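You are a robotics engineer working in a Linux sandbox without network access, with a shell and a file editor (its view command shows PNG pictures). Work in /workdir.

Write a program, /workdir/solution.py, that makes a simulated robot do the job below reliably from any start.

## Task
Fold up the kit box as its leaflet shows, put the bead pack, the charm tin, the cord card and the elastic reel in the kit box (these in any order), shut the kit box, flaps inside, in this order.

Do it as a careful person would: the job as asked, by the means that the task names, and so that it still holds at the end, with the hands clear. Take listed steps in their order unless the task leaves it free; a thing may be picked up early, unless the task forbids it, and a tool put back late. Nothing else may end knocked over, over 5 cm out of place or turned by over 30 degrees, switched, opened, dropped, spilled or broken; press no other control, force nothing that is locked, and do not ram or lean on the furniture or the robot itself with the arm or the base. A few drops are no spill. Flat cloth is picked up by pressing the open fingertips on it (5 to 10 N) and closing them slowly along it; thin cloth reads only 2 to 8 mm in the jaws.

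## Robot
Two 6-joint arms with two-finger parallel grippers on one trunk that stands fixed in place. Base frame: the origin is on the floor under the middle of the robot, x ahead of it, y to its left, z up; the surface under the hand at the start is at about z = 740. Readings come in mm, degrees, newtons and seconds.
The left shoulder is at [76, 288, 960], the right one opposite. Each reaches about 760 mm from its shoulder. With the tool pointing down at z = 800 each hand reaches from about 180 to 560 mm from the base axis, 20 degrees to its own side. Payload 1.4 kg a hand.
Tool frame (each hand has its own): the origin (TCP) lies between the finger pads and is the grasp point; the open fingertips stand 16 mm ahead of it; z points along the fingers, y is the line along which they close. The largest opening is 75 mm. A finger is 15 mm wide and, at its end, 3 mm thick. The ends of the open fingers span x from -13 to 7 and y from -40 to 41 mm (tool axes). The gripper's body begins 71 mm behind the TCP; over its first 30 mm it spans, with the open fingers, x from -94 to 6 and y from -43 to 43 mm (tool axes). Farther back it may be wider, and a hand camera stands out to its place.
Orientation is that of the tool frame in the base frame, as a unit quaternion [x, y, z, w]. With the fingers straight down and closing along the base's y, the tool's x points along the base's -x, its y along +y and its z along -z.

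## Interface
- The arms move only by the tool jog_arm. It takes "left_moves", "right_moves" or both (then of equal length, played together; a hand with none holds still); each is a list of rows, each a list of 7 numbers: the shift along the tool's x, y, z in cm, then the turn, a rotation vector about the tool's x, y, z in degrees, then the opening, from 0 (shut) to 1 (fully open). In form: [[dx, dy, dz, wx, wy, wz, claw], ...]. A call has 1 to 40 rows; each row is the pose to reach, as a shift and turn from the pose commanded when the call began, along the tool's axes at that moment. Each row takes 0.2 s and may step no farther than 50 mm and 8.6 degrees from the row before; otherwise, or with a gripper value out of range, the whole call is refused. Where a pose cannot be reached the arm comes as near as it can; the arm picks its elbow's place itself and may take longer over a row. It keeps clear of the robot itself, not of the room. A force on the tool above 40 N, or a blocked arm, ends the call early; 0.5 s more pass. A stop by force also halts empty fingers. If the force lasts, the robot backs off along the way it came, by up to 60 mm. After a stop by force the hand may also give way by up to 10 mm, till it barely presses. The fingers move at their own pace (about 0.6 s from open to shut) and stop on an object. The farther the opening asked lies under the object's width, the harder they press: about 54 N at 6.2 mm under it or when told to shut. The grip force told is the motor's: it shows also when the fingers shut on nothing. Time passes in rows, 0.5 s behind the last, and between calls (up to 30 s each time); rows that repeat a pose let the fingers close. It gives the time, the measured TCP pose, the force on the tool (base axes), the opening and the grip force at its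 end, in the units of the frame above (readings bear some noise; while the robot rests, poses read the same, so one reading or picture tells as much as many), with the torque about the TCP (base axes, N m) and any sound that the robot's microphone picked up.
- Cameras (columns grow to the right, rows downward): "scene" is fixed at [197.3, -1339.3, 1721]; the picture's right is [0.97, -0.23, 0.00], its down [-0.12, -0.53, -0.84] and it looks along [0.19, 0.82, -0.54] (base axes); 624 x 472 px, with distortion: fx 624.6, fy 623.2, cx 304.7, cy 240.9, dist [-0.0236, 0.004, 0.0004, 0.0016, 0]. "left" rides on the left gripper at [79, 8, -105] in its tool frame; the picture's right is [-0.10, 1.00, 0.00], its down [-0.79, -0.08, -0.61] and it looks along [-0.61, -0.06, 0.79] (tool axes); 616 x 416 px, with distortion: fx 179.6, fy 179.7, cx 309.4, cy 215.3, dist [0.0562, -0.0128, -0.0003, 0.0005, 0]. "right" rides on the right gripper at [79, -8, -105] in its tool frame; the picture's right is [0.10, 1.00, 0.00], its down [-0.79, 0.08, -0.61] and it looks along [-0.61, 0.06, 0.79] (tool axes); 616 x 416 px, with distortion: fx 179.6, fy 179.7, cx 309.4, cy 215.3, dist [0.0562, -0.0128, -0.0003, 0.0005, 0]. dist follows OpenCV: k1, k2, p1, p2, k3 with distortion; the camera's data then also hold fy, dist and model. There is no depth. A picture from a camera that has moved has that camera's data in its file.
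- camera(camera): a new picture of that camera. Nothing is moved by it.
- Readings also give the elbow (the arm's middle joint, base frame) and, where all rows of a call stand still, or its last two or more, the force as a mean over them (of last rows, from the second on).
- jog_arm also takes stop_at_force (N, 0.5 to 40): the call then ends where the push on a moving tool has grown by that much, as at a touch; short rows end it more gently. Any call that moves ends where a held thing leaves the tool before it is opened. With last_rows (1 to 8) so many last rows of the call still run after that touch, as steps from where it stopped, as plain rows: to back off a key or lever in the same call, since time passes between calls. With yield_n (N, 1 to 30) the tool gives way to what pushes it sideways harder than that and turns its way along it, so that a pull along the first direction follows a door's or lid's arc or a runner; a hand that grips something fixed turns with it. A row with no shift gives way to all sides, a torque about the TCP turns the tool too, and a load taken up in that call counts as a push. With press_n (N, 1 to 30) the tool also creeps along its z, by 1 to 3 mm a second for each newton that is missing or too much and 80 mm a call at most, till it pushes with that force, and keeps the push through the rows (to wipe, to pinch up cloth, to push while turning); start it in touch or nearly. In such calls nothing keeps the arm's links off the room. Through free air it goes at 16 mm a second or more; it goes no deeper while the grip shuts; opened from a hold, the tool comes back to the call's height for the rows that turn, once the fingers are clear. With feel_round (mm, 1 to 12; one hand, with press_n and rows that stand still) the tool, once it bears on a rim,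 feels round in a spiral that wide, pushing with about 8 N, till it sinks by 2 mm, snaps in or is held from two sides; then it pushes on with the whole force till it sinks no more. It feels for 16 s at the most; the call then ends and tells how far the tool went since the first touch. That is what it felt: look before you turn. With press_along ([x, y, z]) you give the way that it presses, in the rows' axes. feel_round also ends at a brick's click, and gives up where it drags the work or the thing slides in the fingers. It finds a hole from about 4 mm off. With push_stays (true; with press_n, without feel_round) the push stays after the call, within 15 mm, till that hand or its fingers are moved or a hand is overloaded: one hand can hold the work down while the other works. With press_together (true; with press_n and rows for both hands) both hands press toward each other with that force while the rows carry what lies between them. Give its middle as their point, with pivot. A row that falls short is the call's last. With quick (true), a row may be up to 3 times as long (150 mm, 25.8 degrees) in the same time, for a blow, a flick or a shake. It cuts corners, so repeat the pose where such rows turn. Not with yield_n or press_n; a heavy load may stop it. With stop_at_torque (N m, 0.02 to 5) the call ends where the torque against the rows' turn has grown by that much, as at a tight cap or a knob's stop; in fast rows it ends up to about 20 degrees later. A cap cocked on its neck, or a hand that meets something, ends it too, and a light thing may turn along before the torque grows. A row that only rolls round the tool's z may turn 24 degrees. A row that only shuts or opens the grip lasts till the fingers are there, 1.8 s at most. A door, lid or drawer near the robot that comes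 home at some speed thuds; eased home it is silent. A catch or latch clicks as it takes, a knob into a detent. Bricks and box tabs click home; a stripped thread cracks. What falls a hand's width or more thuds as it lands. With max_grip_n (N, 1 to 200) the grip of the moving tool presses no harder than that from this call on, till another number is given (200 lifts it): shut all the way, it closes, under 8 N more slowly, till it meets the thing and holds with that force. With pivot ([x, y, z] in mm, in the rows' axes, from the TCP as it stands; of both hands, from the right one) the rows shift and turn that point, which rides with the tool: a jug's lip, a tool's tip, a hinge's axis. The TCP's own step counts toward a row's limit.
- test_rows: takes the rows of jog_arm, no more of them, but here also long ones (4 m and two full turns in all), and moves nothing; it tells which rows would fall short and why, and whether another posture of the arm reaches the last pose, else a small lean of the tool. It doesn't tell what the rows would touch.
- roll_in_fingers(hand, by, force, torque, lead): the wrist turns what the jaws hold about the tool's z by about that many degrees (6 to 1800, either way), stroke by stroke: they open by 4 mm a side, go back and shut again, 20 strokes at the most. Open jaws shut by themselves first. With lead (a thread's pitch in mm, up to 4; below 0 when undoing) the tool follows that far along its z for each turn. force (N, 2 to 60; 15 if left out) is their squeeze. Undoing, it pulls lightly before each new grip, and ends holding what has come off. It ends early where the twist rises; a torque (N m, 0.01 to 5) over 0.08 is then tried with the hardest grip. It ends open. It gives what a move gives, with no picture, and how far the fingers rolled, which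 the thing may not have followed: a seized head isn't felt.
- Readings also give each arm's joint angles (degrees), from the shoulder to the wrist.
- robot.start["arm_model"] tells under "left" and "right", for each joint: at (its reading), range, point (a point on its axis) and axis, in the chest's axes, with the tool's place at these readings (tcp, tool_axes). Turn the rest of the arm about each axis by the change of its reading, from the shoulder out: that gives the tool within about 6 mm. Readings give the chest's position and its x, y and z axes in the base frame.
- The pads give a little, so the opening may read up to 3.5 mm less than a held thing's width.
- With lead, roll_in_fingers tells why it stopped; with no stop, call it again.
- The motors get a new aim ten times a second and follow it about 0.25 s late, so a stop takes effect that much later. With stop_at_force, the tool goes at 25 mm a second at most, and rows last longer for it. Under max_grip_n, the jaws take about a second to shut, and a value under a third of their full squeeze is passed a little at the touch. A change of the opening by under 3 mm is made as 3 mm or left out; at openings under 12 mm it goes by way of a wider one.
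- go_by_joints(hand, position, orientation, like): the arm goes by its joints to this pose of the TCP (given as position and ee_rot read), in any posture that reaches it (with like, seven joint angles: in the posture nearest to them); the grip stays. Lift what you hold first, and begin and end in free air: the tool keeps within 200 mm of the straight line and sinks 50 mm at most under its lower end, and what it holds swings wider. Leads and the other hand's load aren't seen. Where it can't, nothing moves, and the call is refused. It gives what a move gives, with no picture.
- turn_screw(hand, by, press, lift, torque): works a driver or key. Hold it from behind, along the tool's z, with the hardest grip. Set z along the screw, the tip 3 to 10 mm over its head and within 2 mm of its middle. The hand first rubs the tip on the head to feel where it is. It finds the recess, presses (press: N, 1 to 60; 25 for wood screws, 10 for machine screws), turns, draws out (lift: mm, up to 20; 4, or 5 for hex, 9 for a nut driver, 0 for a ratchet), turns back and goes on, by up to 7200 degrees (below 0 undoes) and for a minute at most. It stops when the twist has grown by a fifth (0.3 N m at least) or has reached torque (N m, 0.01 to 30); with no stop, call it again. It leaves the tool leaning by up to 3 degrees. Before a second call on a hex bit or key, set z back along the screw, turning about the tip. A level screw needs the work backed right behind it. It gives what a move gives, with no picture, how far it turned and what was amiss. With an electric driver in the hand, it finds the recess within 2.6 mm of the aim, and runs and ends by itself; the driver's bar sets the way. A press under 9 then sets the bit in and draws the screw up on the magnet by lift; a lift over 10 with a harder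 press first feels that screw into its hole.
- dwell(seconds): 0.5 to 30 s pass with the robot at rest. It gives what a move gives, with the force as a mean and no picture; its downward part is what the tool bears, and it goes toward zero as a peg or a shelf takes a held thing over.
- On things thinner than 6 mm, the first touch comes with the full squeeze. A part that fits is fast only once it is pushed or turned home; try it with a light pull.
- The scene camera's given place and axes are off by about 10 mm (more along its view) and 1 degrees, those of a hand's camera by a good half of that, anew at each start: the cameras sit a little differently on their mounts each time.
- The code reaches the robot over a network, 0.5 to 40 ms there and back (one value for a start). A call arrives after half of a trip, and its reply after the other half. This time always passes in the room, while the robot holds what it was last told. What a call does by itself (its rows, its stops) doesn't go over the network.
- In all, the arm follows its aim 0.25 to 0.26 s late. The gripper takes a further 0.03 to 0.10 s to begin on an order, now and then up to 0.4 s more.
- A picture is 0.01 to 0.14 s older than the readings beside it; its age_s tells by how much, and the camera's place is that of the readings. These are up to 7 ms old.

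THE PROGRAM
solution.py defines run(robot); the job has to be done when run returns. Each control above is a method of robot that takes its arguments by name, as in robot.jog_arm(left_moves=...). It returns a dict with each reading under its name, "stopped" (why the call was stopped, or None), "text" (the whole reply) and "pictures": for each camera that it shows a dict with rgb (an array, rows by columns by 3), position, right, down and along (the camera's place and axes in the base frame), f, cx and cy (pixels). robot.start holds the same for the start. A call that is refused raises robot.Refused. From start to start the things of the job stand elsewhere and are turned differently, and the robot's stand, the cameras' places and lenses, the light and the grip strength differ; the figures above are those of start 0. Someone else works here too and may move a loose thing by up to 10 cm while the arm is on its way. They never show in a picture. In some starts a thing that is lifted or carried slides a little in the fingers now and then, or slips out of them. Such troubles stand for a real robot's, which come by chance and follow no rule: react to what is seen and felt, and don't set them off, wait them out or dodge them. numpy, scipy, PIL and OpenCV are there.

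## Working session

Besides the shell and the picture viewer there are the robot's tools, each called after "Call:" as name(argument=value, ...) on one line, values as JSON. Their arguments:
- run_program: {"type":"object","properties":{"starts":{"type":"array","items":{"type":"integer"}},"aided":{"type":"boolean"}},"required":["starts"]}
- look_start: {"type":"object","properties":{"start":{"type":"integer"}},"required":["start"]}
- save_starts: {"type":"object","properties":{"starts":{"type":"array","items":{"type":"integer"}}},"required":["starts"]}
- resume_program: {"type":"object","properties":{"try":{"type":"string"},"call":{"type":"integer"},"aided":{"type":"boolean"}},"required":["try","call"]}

Start 0 reads:
clock: 0.0
left_position: [324.3, 74.9, 954.2]
left_ee_rot: [0.002, 1.0, -0.007, 0.001]
left_wrist_force: [0.0, -0.3, 0.1]
left_torque: [-0.01, 0.03, 0.0]
left_finger_gap: 74.9
left_grasp_force: 0.1
left_joint angles: [35.9, 24.0, 0.0, 81.3, 74.2, 89.4, 35.6]
left_elbow: [162.8, 225.2, 1201.0]
right_position: [313.8, -235.0, 1023.1]
right_ee_rot: [-0.001, 1.0, -0.002, -0.008]
right_wrist_force: [-0.9, 0.0, -0.6]
right_torque: [-0.04, -0.01, 0.03]
right_finger_gap: 74.9
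right_grasp_force: 0.1
right_joint angles: [12.3, 8.7, 0.0, 85.5, 86.7, 90.0, 12.2]
right_elbow: [119.0, -287.1, 1221.1]
chest position: [0.1, 0.1, 959.9]
chest axes: [[1.0, 0.0, 0.0], [0.0, 1.0, 0.0], [0.0, 0.0, 1.0]]
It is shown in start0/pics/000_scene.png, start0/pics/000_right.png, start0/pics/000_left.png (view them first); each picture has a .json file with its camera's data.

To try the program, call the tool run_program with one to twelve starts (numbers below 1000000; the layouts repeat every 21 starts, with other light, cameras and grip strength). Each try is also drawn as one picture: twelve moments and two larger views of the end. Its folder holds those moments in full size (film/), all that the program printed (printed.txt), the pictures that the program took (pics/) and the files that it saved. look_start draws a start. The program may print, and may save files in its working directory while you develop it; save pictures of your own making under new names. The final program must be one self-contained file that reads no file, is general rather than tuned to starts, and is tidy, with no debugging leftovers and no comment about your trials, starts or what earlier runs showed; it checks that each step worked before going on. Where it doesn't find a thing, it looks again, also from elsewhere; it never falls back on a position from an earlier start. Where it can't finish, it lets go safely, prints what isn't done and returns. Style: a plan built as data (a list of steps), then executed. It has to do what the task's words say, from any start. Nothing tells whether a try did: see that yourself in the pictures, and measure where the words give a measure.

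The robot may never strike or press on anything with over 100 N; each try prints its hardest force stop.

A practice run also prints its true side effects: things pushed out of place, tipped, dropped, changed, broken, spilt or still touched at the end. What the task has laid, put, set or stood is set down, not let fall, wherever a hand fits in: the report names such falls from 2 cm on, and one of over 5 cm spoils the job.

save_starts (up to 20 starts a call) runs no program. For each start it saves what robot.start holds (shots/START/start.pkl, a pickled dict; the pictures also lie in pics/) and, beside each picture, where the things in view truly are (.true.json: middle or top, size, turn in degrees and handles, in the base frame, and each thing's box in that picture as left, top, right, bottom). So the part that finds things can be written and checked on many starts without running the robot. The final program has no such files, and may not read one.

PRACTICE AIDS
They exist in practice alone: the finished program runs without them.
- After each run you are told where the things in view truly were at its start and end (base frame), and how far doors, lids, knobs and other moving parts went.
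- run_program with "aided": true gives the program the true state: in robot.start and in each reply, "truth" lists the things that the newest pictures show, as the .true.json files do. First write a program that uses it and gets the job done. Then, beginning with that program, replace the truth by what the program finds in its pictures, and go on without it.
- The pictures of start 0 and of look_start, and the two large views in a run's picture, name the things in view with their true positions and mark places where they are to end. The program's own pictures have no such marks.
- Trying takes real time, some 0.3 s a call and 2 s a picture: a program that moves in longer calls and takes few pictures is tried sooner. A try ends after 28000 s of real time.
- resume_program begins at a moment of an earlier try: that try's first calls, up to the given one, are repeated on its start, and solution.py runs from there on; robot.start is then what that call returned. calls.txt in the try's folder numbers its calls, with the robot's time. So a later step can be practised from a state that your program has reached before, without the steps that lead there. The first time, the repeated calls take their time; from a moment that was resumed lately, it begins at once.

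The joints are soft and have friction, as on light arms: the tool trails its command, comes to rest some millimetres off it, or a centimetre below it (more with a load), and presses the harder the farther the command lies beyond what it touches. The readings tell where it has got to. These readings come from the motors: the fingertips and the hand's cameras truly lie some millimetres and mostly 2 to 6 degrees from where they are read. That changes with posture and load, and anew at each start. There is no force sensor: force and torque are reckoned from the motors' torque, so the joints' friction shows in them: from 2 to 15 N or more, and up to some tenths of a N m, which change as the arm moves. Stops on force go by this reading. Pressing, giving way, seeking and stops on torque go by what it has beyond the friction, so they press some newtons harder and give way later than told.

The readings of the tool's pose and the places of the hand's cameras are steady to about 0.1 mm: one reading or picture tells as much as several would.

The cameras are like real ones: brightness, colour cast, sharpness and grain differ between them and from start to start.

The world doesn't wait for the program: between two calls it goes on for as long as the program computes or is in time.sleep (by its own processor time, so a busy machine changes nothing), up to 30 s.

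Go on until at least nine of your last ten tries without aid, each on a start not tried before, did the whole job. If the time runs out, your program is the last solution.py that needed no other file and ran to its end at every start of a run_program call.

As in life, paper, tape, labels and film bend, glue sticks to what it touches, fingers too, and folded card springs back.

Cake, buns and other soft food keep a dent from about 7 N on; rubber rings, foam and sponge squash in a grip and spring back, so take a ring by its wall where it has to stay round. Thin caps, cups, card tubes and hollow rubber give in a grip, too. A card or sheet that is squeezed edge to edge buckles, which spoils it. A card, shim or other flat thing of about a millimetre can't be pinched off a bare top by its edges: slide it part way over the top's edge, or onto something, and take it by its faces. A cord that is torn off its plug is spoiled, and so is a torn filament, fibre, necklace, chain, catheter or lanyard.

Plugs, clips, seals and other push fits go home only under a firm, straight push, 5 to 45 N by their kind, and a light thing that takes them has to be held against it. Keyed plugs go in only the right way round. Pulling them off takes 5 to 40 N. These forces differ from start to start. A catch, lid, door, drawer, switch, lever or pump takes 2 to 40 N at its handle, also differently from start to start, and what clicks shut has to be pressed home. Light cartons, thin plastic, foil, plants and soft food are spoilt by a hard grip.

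```bash
cd /workdir; ls -laR . | head -50; cat start0/pics/*.json; nproc; free -g; python3 -V
```

```text
.:
total 16
drwxr-xr-x  4 agent agent 4096 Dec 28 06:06 .
drwxr-xr-x 22 root  root  4096 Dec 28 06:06 ..
drwxr-xr-x  2 agent agent 4096 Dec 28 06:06 pics
drwxr-xr-x  3 agent agent 4096 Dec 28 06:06 start0

./pics:
total 8
drwxr-xr-x 2 agent agent 4096 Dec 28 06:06 .
drwxr-xr-x 4 agent agent 4096 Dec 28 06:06 ..

./start0:
total 12
drwxr-xr-x 3 agent agent 4096 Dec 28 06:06 .
drwxr-xr-x 4 agent agent 4096 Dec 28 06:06 ..
drwxr-xr-x 2 agent agent 4096 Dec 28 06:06 pics

./start0/pics:
total 1112
drwxr-xr-x 2 agent agent   4096 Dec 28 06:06 .
drwxr-xr-x 3 agent agent   4096 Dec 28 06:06 ..
-rw-r--r-- 1 agent agent    273 Jan  1  1970 000_left.json
-rw-r--r-- 1 agent agent 356746 Jan  1  1970 000_left.png
-rw-r--r-- 1 agent agent    275 Jan  1  1970 000_right.json
-rw-r--r-- 1 agent agent 327351 Jan  1  1970 000_right.png
-rw-r--r-- 1 agent agent    273 Jan  1  1970 000_scene.json
-rw-r--r-- 1 agent agent 428475 Jan  1  1970 000_scene.png
{"position": [245.1, 85.1, 1058.3], "right": [0.102, 0.9947, -0.0154], "down": [0.786, -0.0711, 0.6142], "along": [0.6098, -0.0748, -0.789], "f": 179.6, "cx": 309.4, "cy": 215.3, "fy": 179.7, "dist": [0.0562, -0.0128, -0.0003, 0.0005, 0], "model": "radial", "age_s": 0.041}{"position": [236.5, -243.6, 1128.1], "right": [-0.099, 0.9951, -0.0039], "down": [0.7965, 0.0816, 0.599], "along": [0.5965, 0.0563, -0.8007], "f": 179.6, "cx": 309.4, "cy": 215.3, "fy": 179.7, "dist": [0.0562, -0.0128, -0.0003, 0.0005, 0], "model": "radial", "age_s": 0.053}{"position": [197.3, -1339.3, 1721.0], "right": [0.9743, -0.2252, 0.0], "down": [-0.1222, -0.5287, -0.84], "along": [0.1891, 0.8184, -0.5427], "f": 624.6, "cx": 304.7, "cy": 240.9, "fy": 623.2, "dist":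 [-0.0236, 0.004, 0.0004, 0.0016, 0], "model": "radial", "age_s": 0.093}2
               total        used        free      shared  buff/cache   available
Mem:               3           0           3           0           0           3
Swap:              0           0           0
Python 3.13.15
```

View /workdir/start0/pics/000_scene.png

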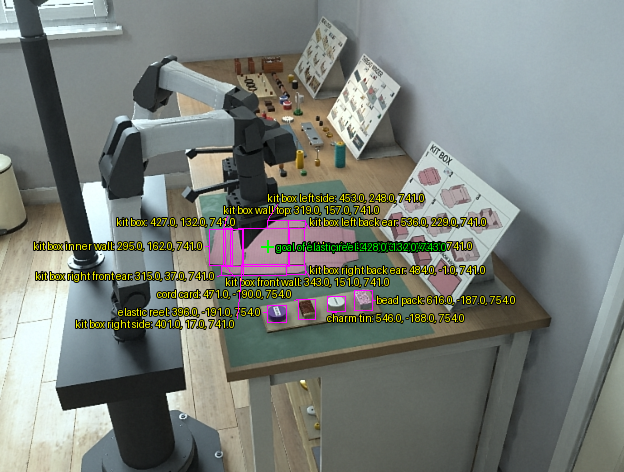

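View /workdir/start0/pics/000_left.png

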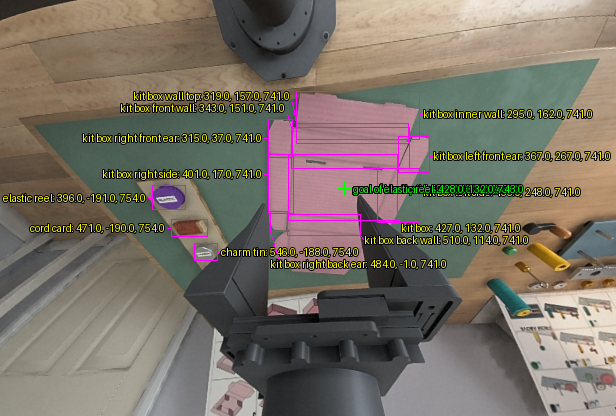

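View /workdir/start0/pics/000_right.png

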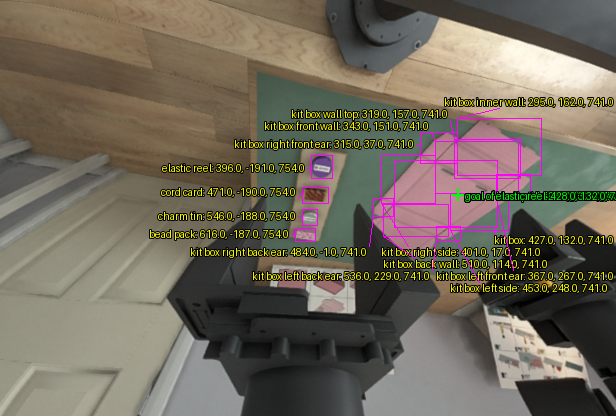

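Call:
save_starts(starts=[0,1,2,3,4,5,6,7,8,9,10,11,12,13,14,15,16,17,18,19])

```text
shots/0: start.pkl, pics/000_scene.true.json, pics/000_right.true.json, pics/000_left.true.json
shots/1: start.pkl, pics/000_scene.true.json, pics/000_right.true.json, pics/000_left.true.json
shots/2: start.pkl, pics/000_scene.true.json, pics/000_right.true.json, pics/000_left.true.json
shots/3: start.pkl, pics/000_scene.true.json, pics/000_right.true.json, pics/000_left.true.json
shots/4: start.pkl, pics/000_scene.true.json, pics/000_right.true.json, pics/000_left.true.json
shots/5: start.pkl, pics/000_scene.true.json, pics/000_right.true.json, pics/000_left.true.json
shots/6: start.pkl, pics/000_scene.true.json, pics/000_right.true.json, pics/000_left.true.json
shots/7: start.pkl, pics/000_scene.true.json, pics/000_right.true.json, pics/000_left.true.json
shots/8: start.pkl, pics/000_scene.true.json, pics/000_right.true.json, pics/000_left.true.json
shots/9: start.pkl, pics/000_scene.true.json, pics/000_right.true.json, pics/000_left.true.json
shots/10: start.pkl, pics/000_scene.true.json, pics/000_right.true.json, pics/000_left.true.json
shots/11: start.pkl, pics/000_scene.true.json, pics/000_right.true.json, pics/000_left.true.json
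shots/12: start.pkl, pics/000_scene.true.json, pics/000_right.true.json, pics/000_left.true.json
shots/13: start.pkl, pics/000_scene.true.json, pics/000_right.true.json, pics/000_left.true.json
shots/14: start.pkl, pics/000_scene.true.json, pics/000_right.true.json, pics/000_left.true.json
shots/15: start.pkl, pics/000_scene.true.json, pics/000_right.true.json, pics/000_left.true.json
shots/16: start.pkl, pics/000_scene.true.json, pics/000_right.true.json, pics/000_left.true.json
shots/17: start.pkl, pics/000_scene.true.json, pics/000_right.true.json, pics/000_left.true.json
shots/18: start.pkl, pics/000_scene.true.json, pics/000_right.true.json, pics/000_left.true.json
shots/19: start.pkl, pics/000_scene.true.json, pics/000_right.true.json, pics/000_left.true.json
```

Call:
look_start(start=1)

```text
clock: 0.0
left_position: [323.7, 87.0, 953.3]
left_ee_rot: [0.001, 1.0, -0.001, 0.004]
left_wrist_force: [0.5, -0.2, 0.8]
left_torque: [0.0, -0.03, 0.0]
left_finger_gap: 75.1
left_grasp_force: 0.1
left_joint angles: [34.8, 22.4, 0.0, 83.7, 73.5, 90.1, 34.6]
left_elbow: [158.9, 230.9, 1203.9]
right_position: [304.2, -250.7, 952.5]
right_ee_rot: [-0.001, 1.0, 0.004, 0.003]
right_wrist_force: [-0.7, -0.5, 0.1]
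right_torque: [0.03, 0.0, -0.02]
right_finger_gap: 75.1
right_grasp_force: 0.1
right_joint angles: [9.5, 4.4, 0.0, 106.2, 69.0, 89.6, 9.4]
right_elbow: [100.1, -293.1, 1223.0]
chest position: [0.0, -0.2, 960.0]
chest axes: [[1.0, 0.0, 0.0], [0.0, 1.0, 0.0], [0.0, 0.0, 1.0]]
pictures: runs/002_start1/pics/000_scene.png, runs/002_start1/pics/000_right.png, runs/002_start1/pics/000_left.png
```

```bash
cd /workdir; ls shots/0 shots/0/pics; cat shots/0/pics/000_scene.true.json; echo; python3 -c "
import pickle
d=pickle.load(open('shots/0/start.pkl','rb'))
for k,v in d.items():
    if k=='pictures':
        for c,p in v.items(): print(c,{a:(b if a!='rgb' else b.shape) for a,b in p.items()})
    else: print(k,repr(v))
"; pip list 2>/dev/null
```

```text
shots/0:
pics
start.pkl

shots/0/pics:
000_left.json
000_left.png
000_left.true.json
000_right.json
000_right.png
000_right.true.json
000_scene.json
000_scene.png
000_scene.true.json
{"time_s": 0.0, "things": [{"name": "kit box", "centre": [427.0, 132.0, 741.0], "size": [193.0, 128.0, 3.0], "yaw": -103.0, "tilt": 0, "foot_top_z": [740.0, 743.0], "box": [242, 228, 289, 266]}, {"name": "bead pack", "centre": [616.0, -187.0, 754.0], "size": [58.0, 30.0, 17.0], "yaw": 91.0, "tilt": 0, "foot_top_z": [746.0, 763.0], "box": [354, 290, 372, 310]}, {"name": "kit box inside", "top": [428.0, 132.0, 743.0], "size": [166.0, 91.0], "yaw": -103.0}, {"name": "charm tin", "centre": [546.0, -188.0, 754.0], "size": [43.0, 43.0, 17.0], "yaw": 91.0, "tilt": 0, "foot_top_z": [746.0, 763.0], "box": [327, 296, 345, 311]}, {"name": "cord card", "centre": [471.0, -190.0, 754.0], "size": [62.0, 32.0, 17.0], "yaw": 91.0, "tilt": 0, "foot_top_z": [746.0, 763.0], "box": [298, 299, 315, 319]}, {"name": "elastic reel", "centre": [396.0, -191.0, 754.0], "size":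 [46.0, 46.0, 16.0], "yaw": 91.0, "tilt": 0, "foot_top_z": [746.0, 762.0], "box": [267, 305, 286, 322]}, {"name": "kit box right front ear", "centre": [315.0, 37.0, 741.0], "handles": [[296.0, 45.0, 741.0]], "moves": "turns", "axis": [0.22, 0.98, 0.0], "pivot": [341.0, 30.0, 741.0], "now": -0.0, "shut_open": [90.0, 0.0], "box": [221, 266, 243, 275]}, {"name": "kit box front wall", "centre": [343.0, 151.0, 741.0], "moves": "turns", "axis": [0.22, 0.98, 0.0], "pivot": [364.0, 147.0, 741.0], "now": -0.0, "shut_open": [90.0, 0.0], "box": [225, 229, 243, 266]}, {"name": "kit box wall top", "centre": [319.0, 157.0, 741.0], "moves": "turns", "axis": [0.22, 0.98, 0.0], "pivot": [322.0, 156.0, 741.0], "now": -0.0, "shut_open": [90.0, 0.0], "box": [223, 228, 232, 265]}, {"name": "kit box inner wall", "centre": [295.0, 162.0, 741.0], "handles": [[282.0, 165.0, 741.0]], "moves": "turns", "axis": [0.22, 0.98, 0.0], "pivot": [316.0, 158.0, 741.0], "now": 0.0, "shut_open": [90.0, 0.0], "box": [209, 229, 230, 265]}, {"name": "kit box right side", "centre": [401.0, 17.0, 741.0], "moves": "turns", "axis": [-0.98, 0.22, 0.0], "pivot": [406.0, 38.0, 741.0], "now": 0.0, "shut_open": [90.0, 0.0], "box": [241, 264, 286, 275]}, {"name": "kit box right back ear", "centre": [484.0, -1.0, 741.0], "handles": [[502.0, -1.0, 741.0]], "moves": "turns", "axis": [-0.22, -0.98, 0.0], "pivot": [460.0, 3.0, 741.0], "now": 0.0, "shut_open": [90.0, 0.0], "box": [286, 265, 305, 274]}, {"name": "kit box back wall", "centre": [510.0, 114.0, 741.0], "moves": "turns", "axis": [-0.22, -0.98, 0.0], "pivot": [489.0, 118.0, 741.0], "now": -0.0, "shut_open": [90.0, 0.0], "box": [288, 228, 304, 265]}, {"name": "kit box left front ear", "centre": [367.0, 267.0, 741.0], "handles": [[345.0, 263.0, 741.0]], "moves": "turns",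 "axis": [0.22, 0.98, 0.0], "pivot": [394.0, 262.0, 741.0], "now": -0.0, "shut_open": [90.0, 0.0]}, {"name": "kit box left side", "centre": [453.0, 248.0, 741.0], "moves": "turns", "axis": [0.98, -0.22, 0.0], "pivot": [448.0, 227.0, 741.0], "now": 0.0, "shut_open": [90.0, 0.0], "box": [267, 220, 288, 228]}, {"name": "kit box left back ear", "centre": [536.0, 229.0, 741.0], "handles": [[552.0, 216.0, 741.0]], "moves": "turns", "axis": [-0.22, -0.98, 0.0], "pivot": [512.0, 235.0, 741.0], "now": 0.0, "shut_open": [90.0, 0.0], "box": [288, 220, 305, 228]}]}
stopped None
text 'clock: 0.0\nleft_position: [324.3, 74.9, 954.2]\nleft_ee_rot: [0.002, 1.0, -0.007, 0.001]\nleft_wrist_force: [0.0, -0.3, 0.1]\nleft_torque: [-0.01, 0.03, 0.0]\nleft_finger_gap: 74.9\nleft_grasp_force: 0.1\nleft_joint angles: [35.9, 24.0, 0.0, 81.3, 74.2, 89.4, 35.6]\nleft_elbow: [162.8, 225.2, 1201.0]\nright_position: [313.8, -235.0, 1023.1]\nright_ee_rot: [-0.001, 1.0, -0.002, -0.008]\nright_wrist_force: [-0.9, 0.0, -0.6]\nright_torque: [-0.04, -0.01, 0.03]\nright_finger_gap: 74.9\nright_grasp_force: 0.1\nright_joint angles: [12.3, 8.7, 0.0, 85.5, 86.7, 90.0, 12.2]\nright_elbow: [119.0, -287.1, 1221.1]\nchest position: [0.1, 0.1, 959.9]\nchest axes: [[1.0, 0.0, 0.0], [0.0, 1.0, 0.0], [0.0, 0.0, 1.0]]'
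clock 0.0
left_position [324.3, 74.9, 954.2]
left_ee_rot [0.002, 1.0, -0.007, 0.001]
left_wrist_force [0.0, -0.3, 0.1]
left_torque [-0.01, 0.03, 0.0]
left_finger_gap 74.9
left_grasp_force 0.1
left_joint angles [35.9, 24.0, 0.0, 81.3, 74.2, 89.4, 35.6]
left_elbow [162.8, 225.2, 1201.0]
right_position [313.8, -235.0, 1023.1]
right_ee_rot [-0.001, 1.0, -0.002, -0.008]
right_wrist_force [-0.9, 0.0, -0.6]
right_torque [-0.04, -0.01, 0.03]
right_finger_gap 74.9
right_grasp_force 0.1
right_joint angles [12.3, 8.7, 0.0, 85.5, 86.7, 90.0, 12.2]
right_elbow [119.0, -287.1, 1221.1]
chest position [0.1, 0.1, 959.9]
chest axes [[1.0, 0.0, 0.0], [0.0, 1.0, 0.0], [0.0, 0.0, 1.0]]
scene {'position': array([  197.3, -1339.3,  1721. ]), 'right': array([ 0.9743, -0.2252,  0.    ]), 'down': array([-0.1222, -0.5287, -0.84  ]), 'along': array([ 0.1891,  0.8184, -0.5427]), 'f': 624.6, 'cx': 304.7, 'cy': 240.9, 'fy': 623.2, 'dist': array([-0.0236,  0.004 ,  0.0004,  0.0016,  0.    ]), 'model': 'radial', 'age_s': 0.093, 'rgb': (472, 624, 3)}
right {'position': array([ 236.5, -243.6, 1128.1]), 'right': array([-0.099 ,  0.9951, -0.0039]), 'down': array([0.7965, 0.0816, 0.599 ]), 'along': array([ 0.5965,  0.0563, -0.8007]), 'f': 179.6, 'cx': 309.4, 'cy': 215.3, 'fy': 179.7, 'dist': array([ 0.0562, -0.0128, -0.0003,  0.0005,  0.    ]), 'model': 'radial', 'age_s': 0.053, 'rgb': (416, 616, 3)}
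left {'position': array([ 245.1,   85.1, 1058.3]), 'right': array([ 0.102 ,  0.9947, -0.0154]), 'down': array([ 0.786 , -0.0711,  0.6142]), 'along': array([ 0.6098, -0.0748, -0.789 ]), 'f': 179.6, 'cx': 309.4, 'cy': 215.3, 'fy': 179.7, 'dist': array([ 0.0562, -0.0128, -0.0003,  0.0005,  0.    ]), 'model': 'radial', 'age_s': 0.041, 'rgb': (416, 616, 3)}
arm_model {'left': {'at': [35.9, 24.01, 0.0, 81.26, 74.2, 89.43, 35.64], 'range': [[-148.0, 173.0], [-88.0, 118.0], [0.0, 0.0], [2.0, 175.0], [-88.0, 88.0], [2.0, 178.0], [-118.0, 118.0]], 'point': [[60.0, 300.0, -40.9], [76.2, 288.3, 0.0], [76.2, 288.3, 0.0], [163.2, 225.3, 241.2], [367.4, 77.4, 234.5], [400.0, 53.8, 160.9], [368.1, 76.5, 125.2]], 'axis': [[0.0, 0.0, -1.0], [0.5864, 0.81, 0.0], [0.0, 0.0, 0.0], [0.5864, 0.81, 0.0], [0.5864, 0.81, 0.0], [0.81, -0.5864, 0.0094], [-0.0018, 0.0136, 0.9999]], 'slides': [False, False, False, False, False, False, False], 'tcp': [324.3, 74.9, -5.8], 'tool_axes': [[-1.0, 0.0047, -0.0018], [0.0047, 0.9999, -0.0136], [0.0018, -0.0136, -0.9999]]}, 'right': {'at': [12.31, 8.69, 0.0, 85.55, 86.66, 90.03, 12.23], 'range': [[-148.0, 173.0], [-88.0, 118.0], [0.0, 0.0], [2.0, 175.0], [-88.0, 88.0], [2.0, 178.0], [-118.0, 118.0]], 'point': [[60.0, -300.0, -40.9], [79.5, -295.7, 0.0], [79.5, -295.7, 0.0], [118.5, -287.2, 261.0], [361.6, -234.2, 302.7], [399.0, -226.0, 228.1], [359.9, -234.6, 193.4]], 'axis': [[0.0, 0.0, 1.0], [-0.2132, 0.977, 0.0], [0.0, 0.0, 0.0], [-0.2132, 0.977, 0.0], [-0.2132, 0.977, 0.0], [-0.9769, -0.2132, 0.0157], [-0.0152, -0.0039, -0.9999]], 'slides': [False, False, False, False, False, False, False], 'tcp': [313.9, -235.1, 63.1], 'tool_axes': [[-0.9999, -0.0014, 0.0152], [-0.0015, 1.0, -0.0038], [-0.0152, -0.0039, -0.9999]]}}
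```

View /workdir/runs/002_start1/pics/000_scene.png

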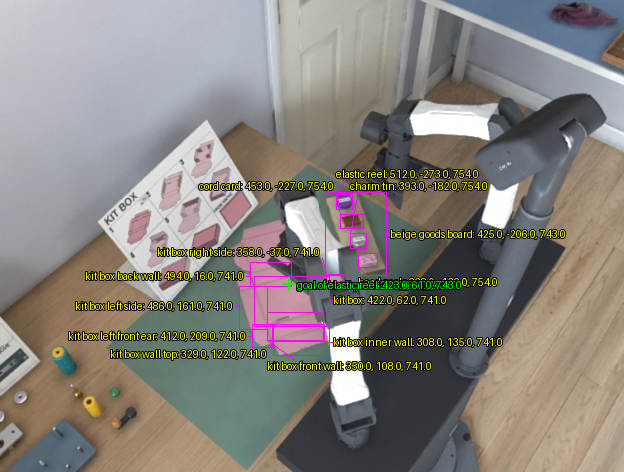

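```bash
cd /workdir; mkdir -p dev v; cat > dev/mont.py <<'E'
import sys,cv2,numpy as np
def mont(files,out,cols,scale=1.0,labels=None):
    ims=[]
    for i,f in enumerate(files):
        im=cv2.imread(f) if isinstance(f,str) else f
        im=cv2.resize(im,None,fx=scale,fy=scale,interpolation=cv2.INTER_AREA if scale<1 else cv2.INTER_CUBIC)
        if labels: cv2.putText(im,str(labels[i]),(4,16),0,0.55,(0,255,255),2)
        ims.append(im)
    h=max(i.shape[0] for i in ims);w=max(i.shape[1] for i in ims)
    rows=(len(ims)+cols-1)//cols
    M=np.zeros((rows*h,cols*w,3),np.uint8)
    for k,im in enumerate(ims):
        M[k//cols*h:k//cols*h+im.shape[0],k%cols*w:k%cols*w+im.shape[1]]=im
    cv2.imwrite(out,M)
if __name__=='__main__':
    mont(sys.argv[4:],sys.argv[1],int(sys.argv[2]),float(sys.argv[3]),[f.split('/')[-1][:-4] for f in sys.argv[4:]])
E
python3 -c "
import sys;sys.path.insert(0,'dev')
from mont import *
mont([f'shots/{i}/pics/000_scene.png' for i in range(20)],'v/a.png',5,0.62,list(range(20)))
mont([f'shots/{i}/pics/000_left.png' for i in range(20)],'v/b.png',5,0.62,list(range(20)))
import json
for i in range(20):
    T={}
    for c in ['scene','left','right']:
        for t in json.load(open(f'shots/{i}/pics/000_{c}.true.json'))['things']: T[t['name']]=t
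    b=T['kit box']; 
    print(i,b['centre'],b['size'],b['yaw'],T['kit box inside']['size'],[(k[:5],T[k]['centre'][:2],T[k]['size'],T[k]['yaw']) for k in ['bead pack','charm tin','cord card','elastic reel'] if k in T], [k for k in T if 'kit box' not in k and k not in ['bead pack','charm tin','cord card','elastic reel']])
"
```

```text
0 [427.0, 132.0, 741.0] [193.0, 128.0, 3.0] -103.0 [166.0, 91.0] [('bead ', [616.0, -187.0], [58.0, 30.0, 17.0], 91.0), ('charm', [546.0, -188.0], [43.0, 43.0, 17.0], 91.0), ('cord ', [471.0, -190.0], [62.0, 32.0, 17.0], 91.0), ('elast', [396.0, -191.0], [46.0, 46.0, 16.0], 91.0)] []
1 [422.0, 62.0, 741.0] [193.0, 128.0, 3.0] -123.0 [166.0, 91.0] [('bead ', [338.0, -139.0], [58.0, 30.0, 17.0], -127.0), ('charm', [393.0, -182.0], [43.0, 43.0, 17.0], -127.0), ('cord ', [453.0, -227.0], [62.0, 32.0, 17.0], -127.0), ('elast', [512.0, -273.0], [46.0, 46.0, 16.0], -127.0)] ['beige goods board']
2 [410.0, 123.0, 741.0] [193.0, 128.0, 3.0] -111.0 [166.0, 91.0] [('bead ', [255.0, -155.0], [58.0, 30.0, 17.0], -80.0), ('charm', [324.0, -143.0], [43.0, 43.0, 17.0], -80.0), ('cord ', [398.0, -129.0], [62.0, 32.0, 17.0], -80.0), ('elast', [472.0, -116.0], [46.0, 46.0, 16.0], -80.0)] ['beige goods board']
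3 [502.0, 113.0, 741.0] [193.0, 128.0, 3.0] 12.0 [166.0, 91.0] [('bead ', [471.0, -227.0], [58.0, 30.0, 17.0], 45.0), ('charm', [422.0, -178.0], [43.0, 43.0, 17.0], 46.0), ('cord ', [368.0, -125.0], [62.0, 32.0, 17.0], 45.0), ('elast', [315.0, -73.0], [46.0, 46.0, 16.0], 46.0)] ['beige goods board']
4 [489.0, 150.0, 741.0] [193.0, 128.0, 3.0] 45.0 [166.0, 91.0] [('bead ', [383.0, -135.0], [58.0, 30.0, 17.0], -94.0), ('charm', [453.0, -140.0], [43.0, 43.0, 17.0], -94.0), ('cord ', [527.0, -145.0], [62.0, 32.0, 17.0], -94.0), ('elast', [602.0, -150.0], [46.0, 46.0, 16.0], -94.0)] []
5 [463.0, 224.0, 741.0] [193.0, 128.0, 3.0] -67.0 [166.0, 91.0] [('bead ', [336.0, -169.0], [58.0, 30.0, 17.0], -46.0), ('charm', [386.0, -120.0], [43.0, 43.0, 17.0], -46.0), ('cord ', [440.0, -69.0], [62.0, 32.0, 17.0], -46.0), ('elast', [495.0, -17.0], [46.0, 46.0, 16.0], -46.0)] ['beige goods board']
6 [435.0, 186.0, 741.0] [193.0, 128.0, 3.0] -88.0 [166.0, 91.0] [('bead ', [442.0, -32.0], [58.0, 30.0, 17.0], -121.0), ('charm', [502.0, -68.0], [43.0, 43.0, 17.0], -121.0), ('cord ', [566.0, -107.0], [62.0, 32.0, 17.0], -121.0), ('elast', [630.0, -147.0], [46.0, 46.0, 16.0], -121.0)] ['beige goods board']
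7 [494.0, 216.0, 741.0] [193.0, 128.0, 3.0] -81.0 [166.0, 91.0] [('bead ', [606.0, -111.0], [58.0, 30.0, 17.0], 59.0), ('charm', [546.0, -74.0], [43.0, 43.0, 17.0], 59.0), ('cord ', [482.0, -35.0], [62.0, 32.0, 17.0], 59.0), ('elast', [418.0, 4.0], [46.0, 46.0, 16.0], 59.0)] ['beige goods board']
8 [482.0, 84.0, 741.0] [193.0, 128.0, 3.0] -111.0 [166.0, 91.0] [('bead ', [452.0, -125.0], [58.0, 30.0, 17.0], -101.0), ('charm', [521.0, -138.0], [43.0, 43.0, 17.0], -101.0), ('cord ', [594.0, -153.0], [62.0, 32.0, 17.0], -101.0), ('elast', [668.0, -167.0], [46.0, 46.0, 16.0], -101.0)] []
9 [480.0, -1.0, 741.0] [193.0, 128.0, 3.0] -26.0 [166.0, 91.0] [('bead ', [469.0, -234.0], [58.0, 30.0, 17.0], -99.0), ('charm', [538.0, -244.0], [43.0, 43.0, 17.0], -99.0), ('cord ', [613.0, -256.0], [62.0, 32.0, 17.0], -99.0), ('elast', [687.0, -267.0], [46.0, 46.0, 16.0], -99.0)] ['beige goods board']
10 [438.0, 17.0, 741.0] [193.0, 128.0, 3.0] -75.0 [166.0, 91.0] [('bead ', [389.0, -201.0], [58.0, 30.0, 17.0], -85.0), ('charm', [459.0, -195.0], [43.0, 43.0, 17.0], -85.0), ('cord ', [534.0, -189.0], [62.0, 32.0, 17.0], -85.0), ('elast', [609.0, -183.0], [46.0, 46.0, 16.0], -85.0)] ['beige goods board']
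11 [425.0, 138.0, 741.0] [193.0, 128.0, 3.0] 50.0 [166.0, 91.0] [('bead ', [388.0, -148.0], [58.0, 30.0, 17.0], -74.0), ('charm', [455.0, -129.0], [43.0, 43.0, 17.0], -74.0), ('cord ', [527.0, -109.0], [62.0, 32.0, 17.0], -74.0), ('elast', [599.0, -88.0], [46.0, 46.0, 16.0], -74.0)] ['beige goods board']
12 [458.0, 167.0, 741.0] [193.0, 128.0, 3.0] -115.0 [166.0, 91.0] [('bead ', [364.0, -68.0], [58.0, 30.0, 17.0], -134.0), ('charm', [414.0, -117.0], [43.0, 43.0, 17.0], -134.0), ('cord ', [468.0, -169.0], [62.0, 32.0, 17.0], -134.0), ('elast', [522.0, -221.0], [46.0, 46.0, 16.0], -134.0)] ['beige goods board']
13 [466.0, 28.0, 741.0] [193.0, 128.0, 3.0] 8.0 [166.0, 91.0] [('bead ', [337.0, -296.0], [58.0, 30.0, 17.0], -69.0), ('charm', [403.0, -271.0], [43.0, 43.0, 17.0], -69.0), ('cord ', [472.0, -243.0], [62.0, 32.0, 17.0], -69.0), ('elast', [542.0, -216.0], [46.0, 46.0, 16.0], -69.0)] ['beige goods board']
14 [441.0, 53.0, 741.0] [193.0, 128.0, 3.0] 6.0 [166.0, 91.0] [('bead ', [613.0, -202.0], [58.0, 30.0, 17.0], 93.0), ('charm', [543.0, -206.0], [43.0, 43.0, 17.0], 93.0), ('cord ', [468.0, -210.0], [62.0, 32.0, 17.0], 93.0), ('elast', [393.0, -215.0], [46.0, 46.0, 16.0], 93.0)] ['beige goods board']
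15 [427.0, 132.0, 741.0] [193.0, 128.0, 3.0] 17.0 [166.0, 91.0] [('bead ', [628.0, -192.0], [58.0, 30.0, 17.0], 95.0), ('charm', [558.0, -198.0], [43.0, 43.0, 17.0], 95.0), ('cord ', [484.0, -205.0], [62.0, 32.0, 17.0], 95.0), ('elast', [409.0, -211.0], [46.0, 46.0, 16.0], 95.0)] ['beige goods board']
16 [449.0, 259.0, 741.0] [193.0, 128.0, 3.0] -117.0 [166.0, 91.0] [('bead ', [537.0, -15.0], [58.0, 30.0, 17.0], 113.0), ('charm', [473.0, -42.0], [43.0, 43.0, 17.0], 113.0), ('cord ', [404.0, -72.0], [62.0, 32.0, 17.0], 113.0), ('elast', [335.0, -102.0], [46.0, 46.0, 16.0], 113.0)] ['beige goods board']
17 [476.0, 182.0, 741.0] [193.0, 128.0, 3.0] -8.0 [166.0, 91.0] [('bead ', [597.0, -116.0], [58.0, 30.0, 17.0], 81.0), ('charm', [528.0, -106.0], [43.0, 43.0, 17.0], 81.0), ('cord ', [454.0, -95.0], [62.0, 32.0, 17.0], 81.0), ('elast', [380.0, -83.0], [46.0, 46.0, 16.0], 81.0)] ['beige goods board']
18 [410.0, 82.0, 741.0] [193.0, 128.0, 3.0] -77.0 [166.0, 91.0] [('bead ', [577.0, -258.0], [58.0, 30.0, 17.0], 72.0), ('charm', [511.0, -236.0], [43.0, 43.0, 17.0], 72.0), ('cord ', [440.0, -213.0], [62.0, 32.0, 17.0], 72.0), ('elast', [369.0, -189.0], [46.0, 46.0, 16.0], 72.0)] ['beige goods board']
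19 [462.0, 67.0, 741.0] [193.0, 128.0, 3.0] -93.0 [166.0, 91.0] [('bead ', [333.0, -183.0], [58.0, 30.0, 17.0], -81.0), ('charm', [402.0, -173.0], [43.0, 43.0, 17.0], -81.0), ('cord ', [476.0, -162.0], [62.0, 32.0, 17.0], -81.0), ('elast', [550.0, -151.0], [46.0, 46.0, 16.0], -81.0)] ['beige goods board']
```

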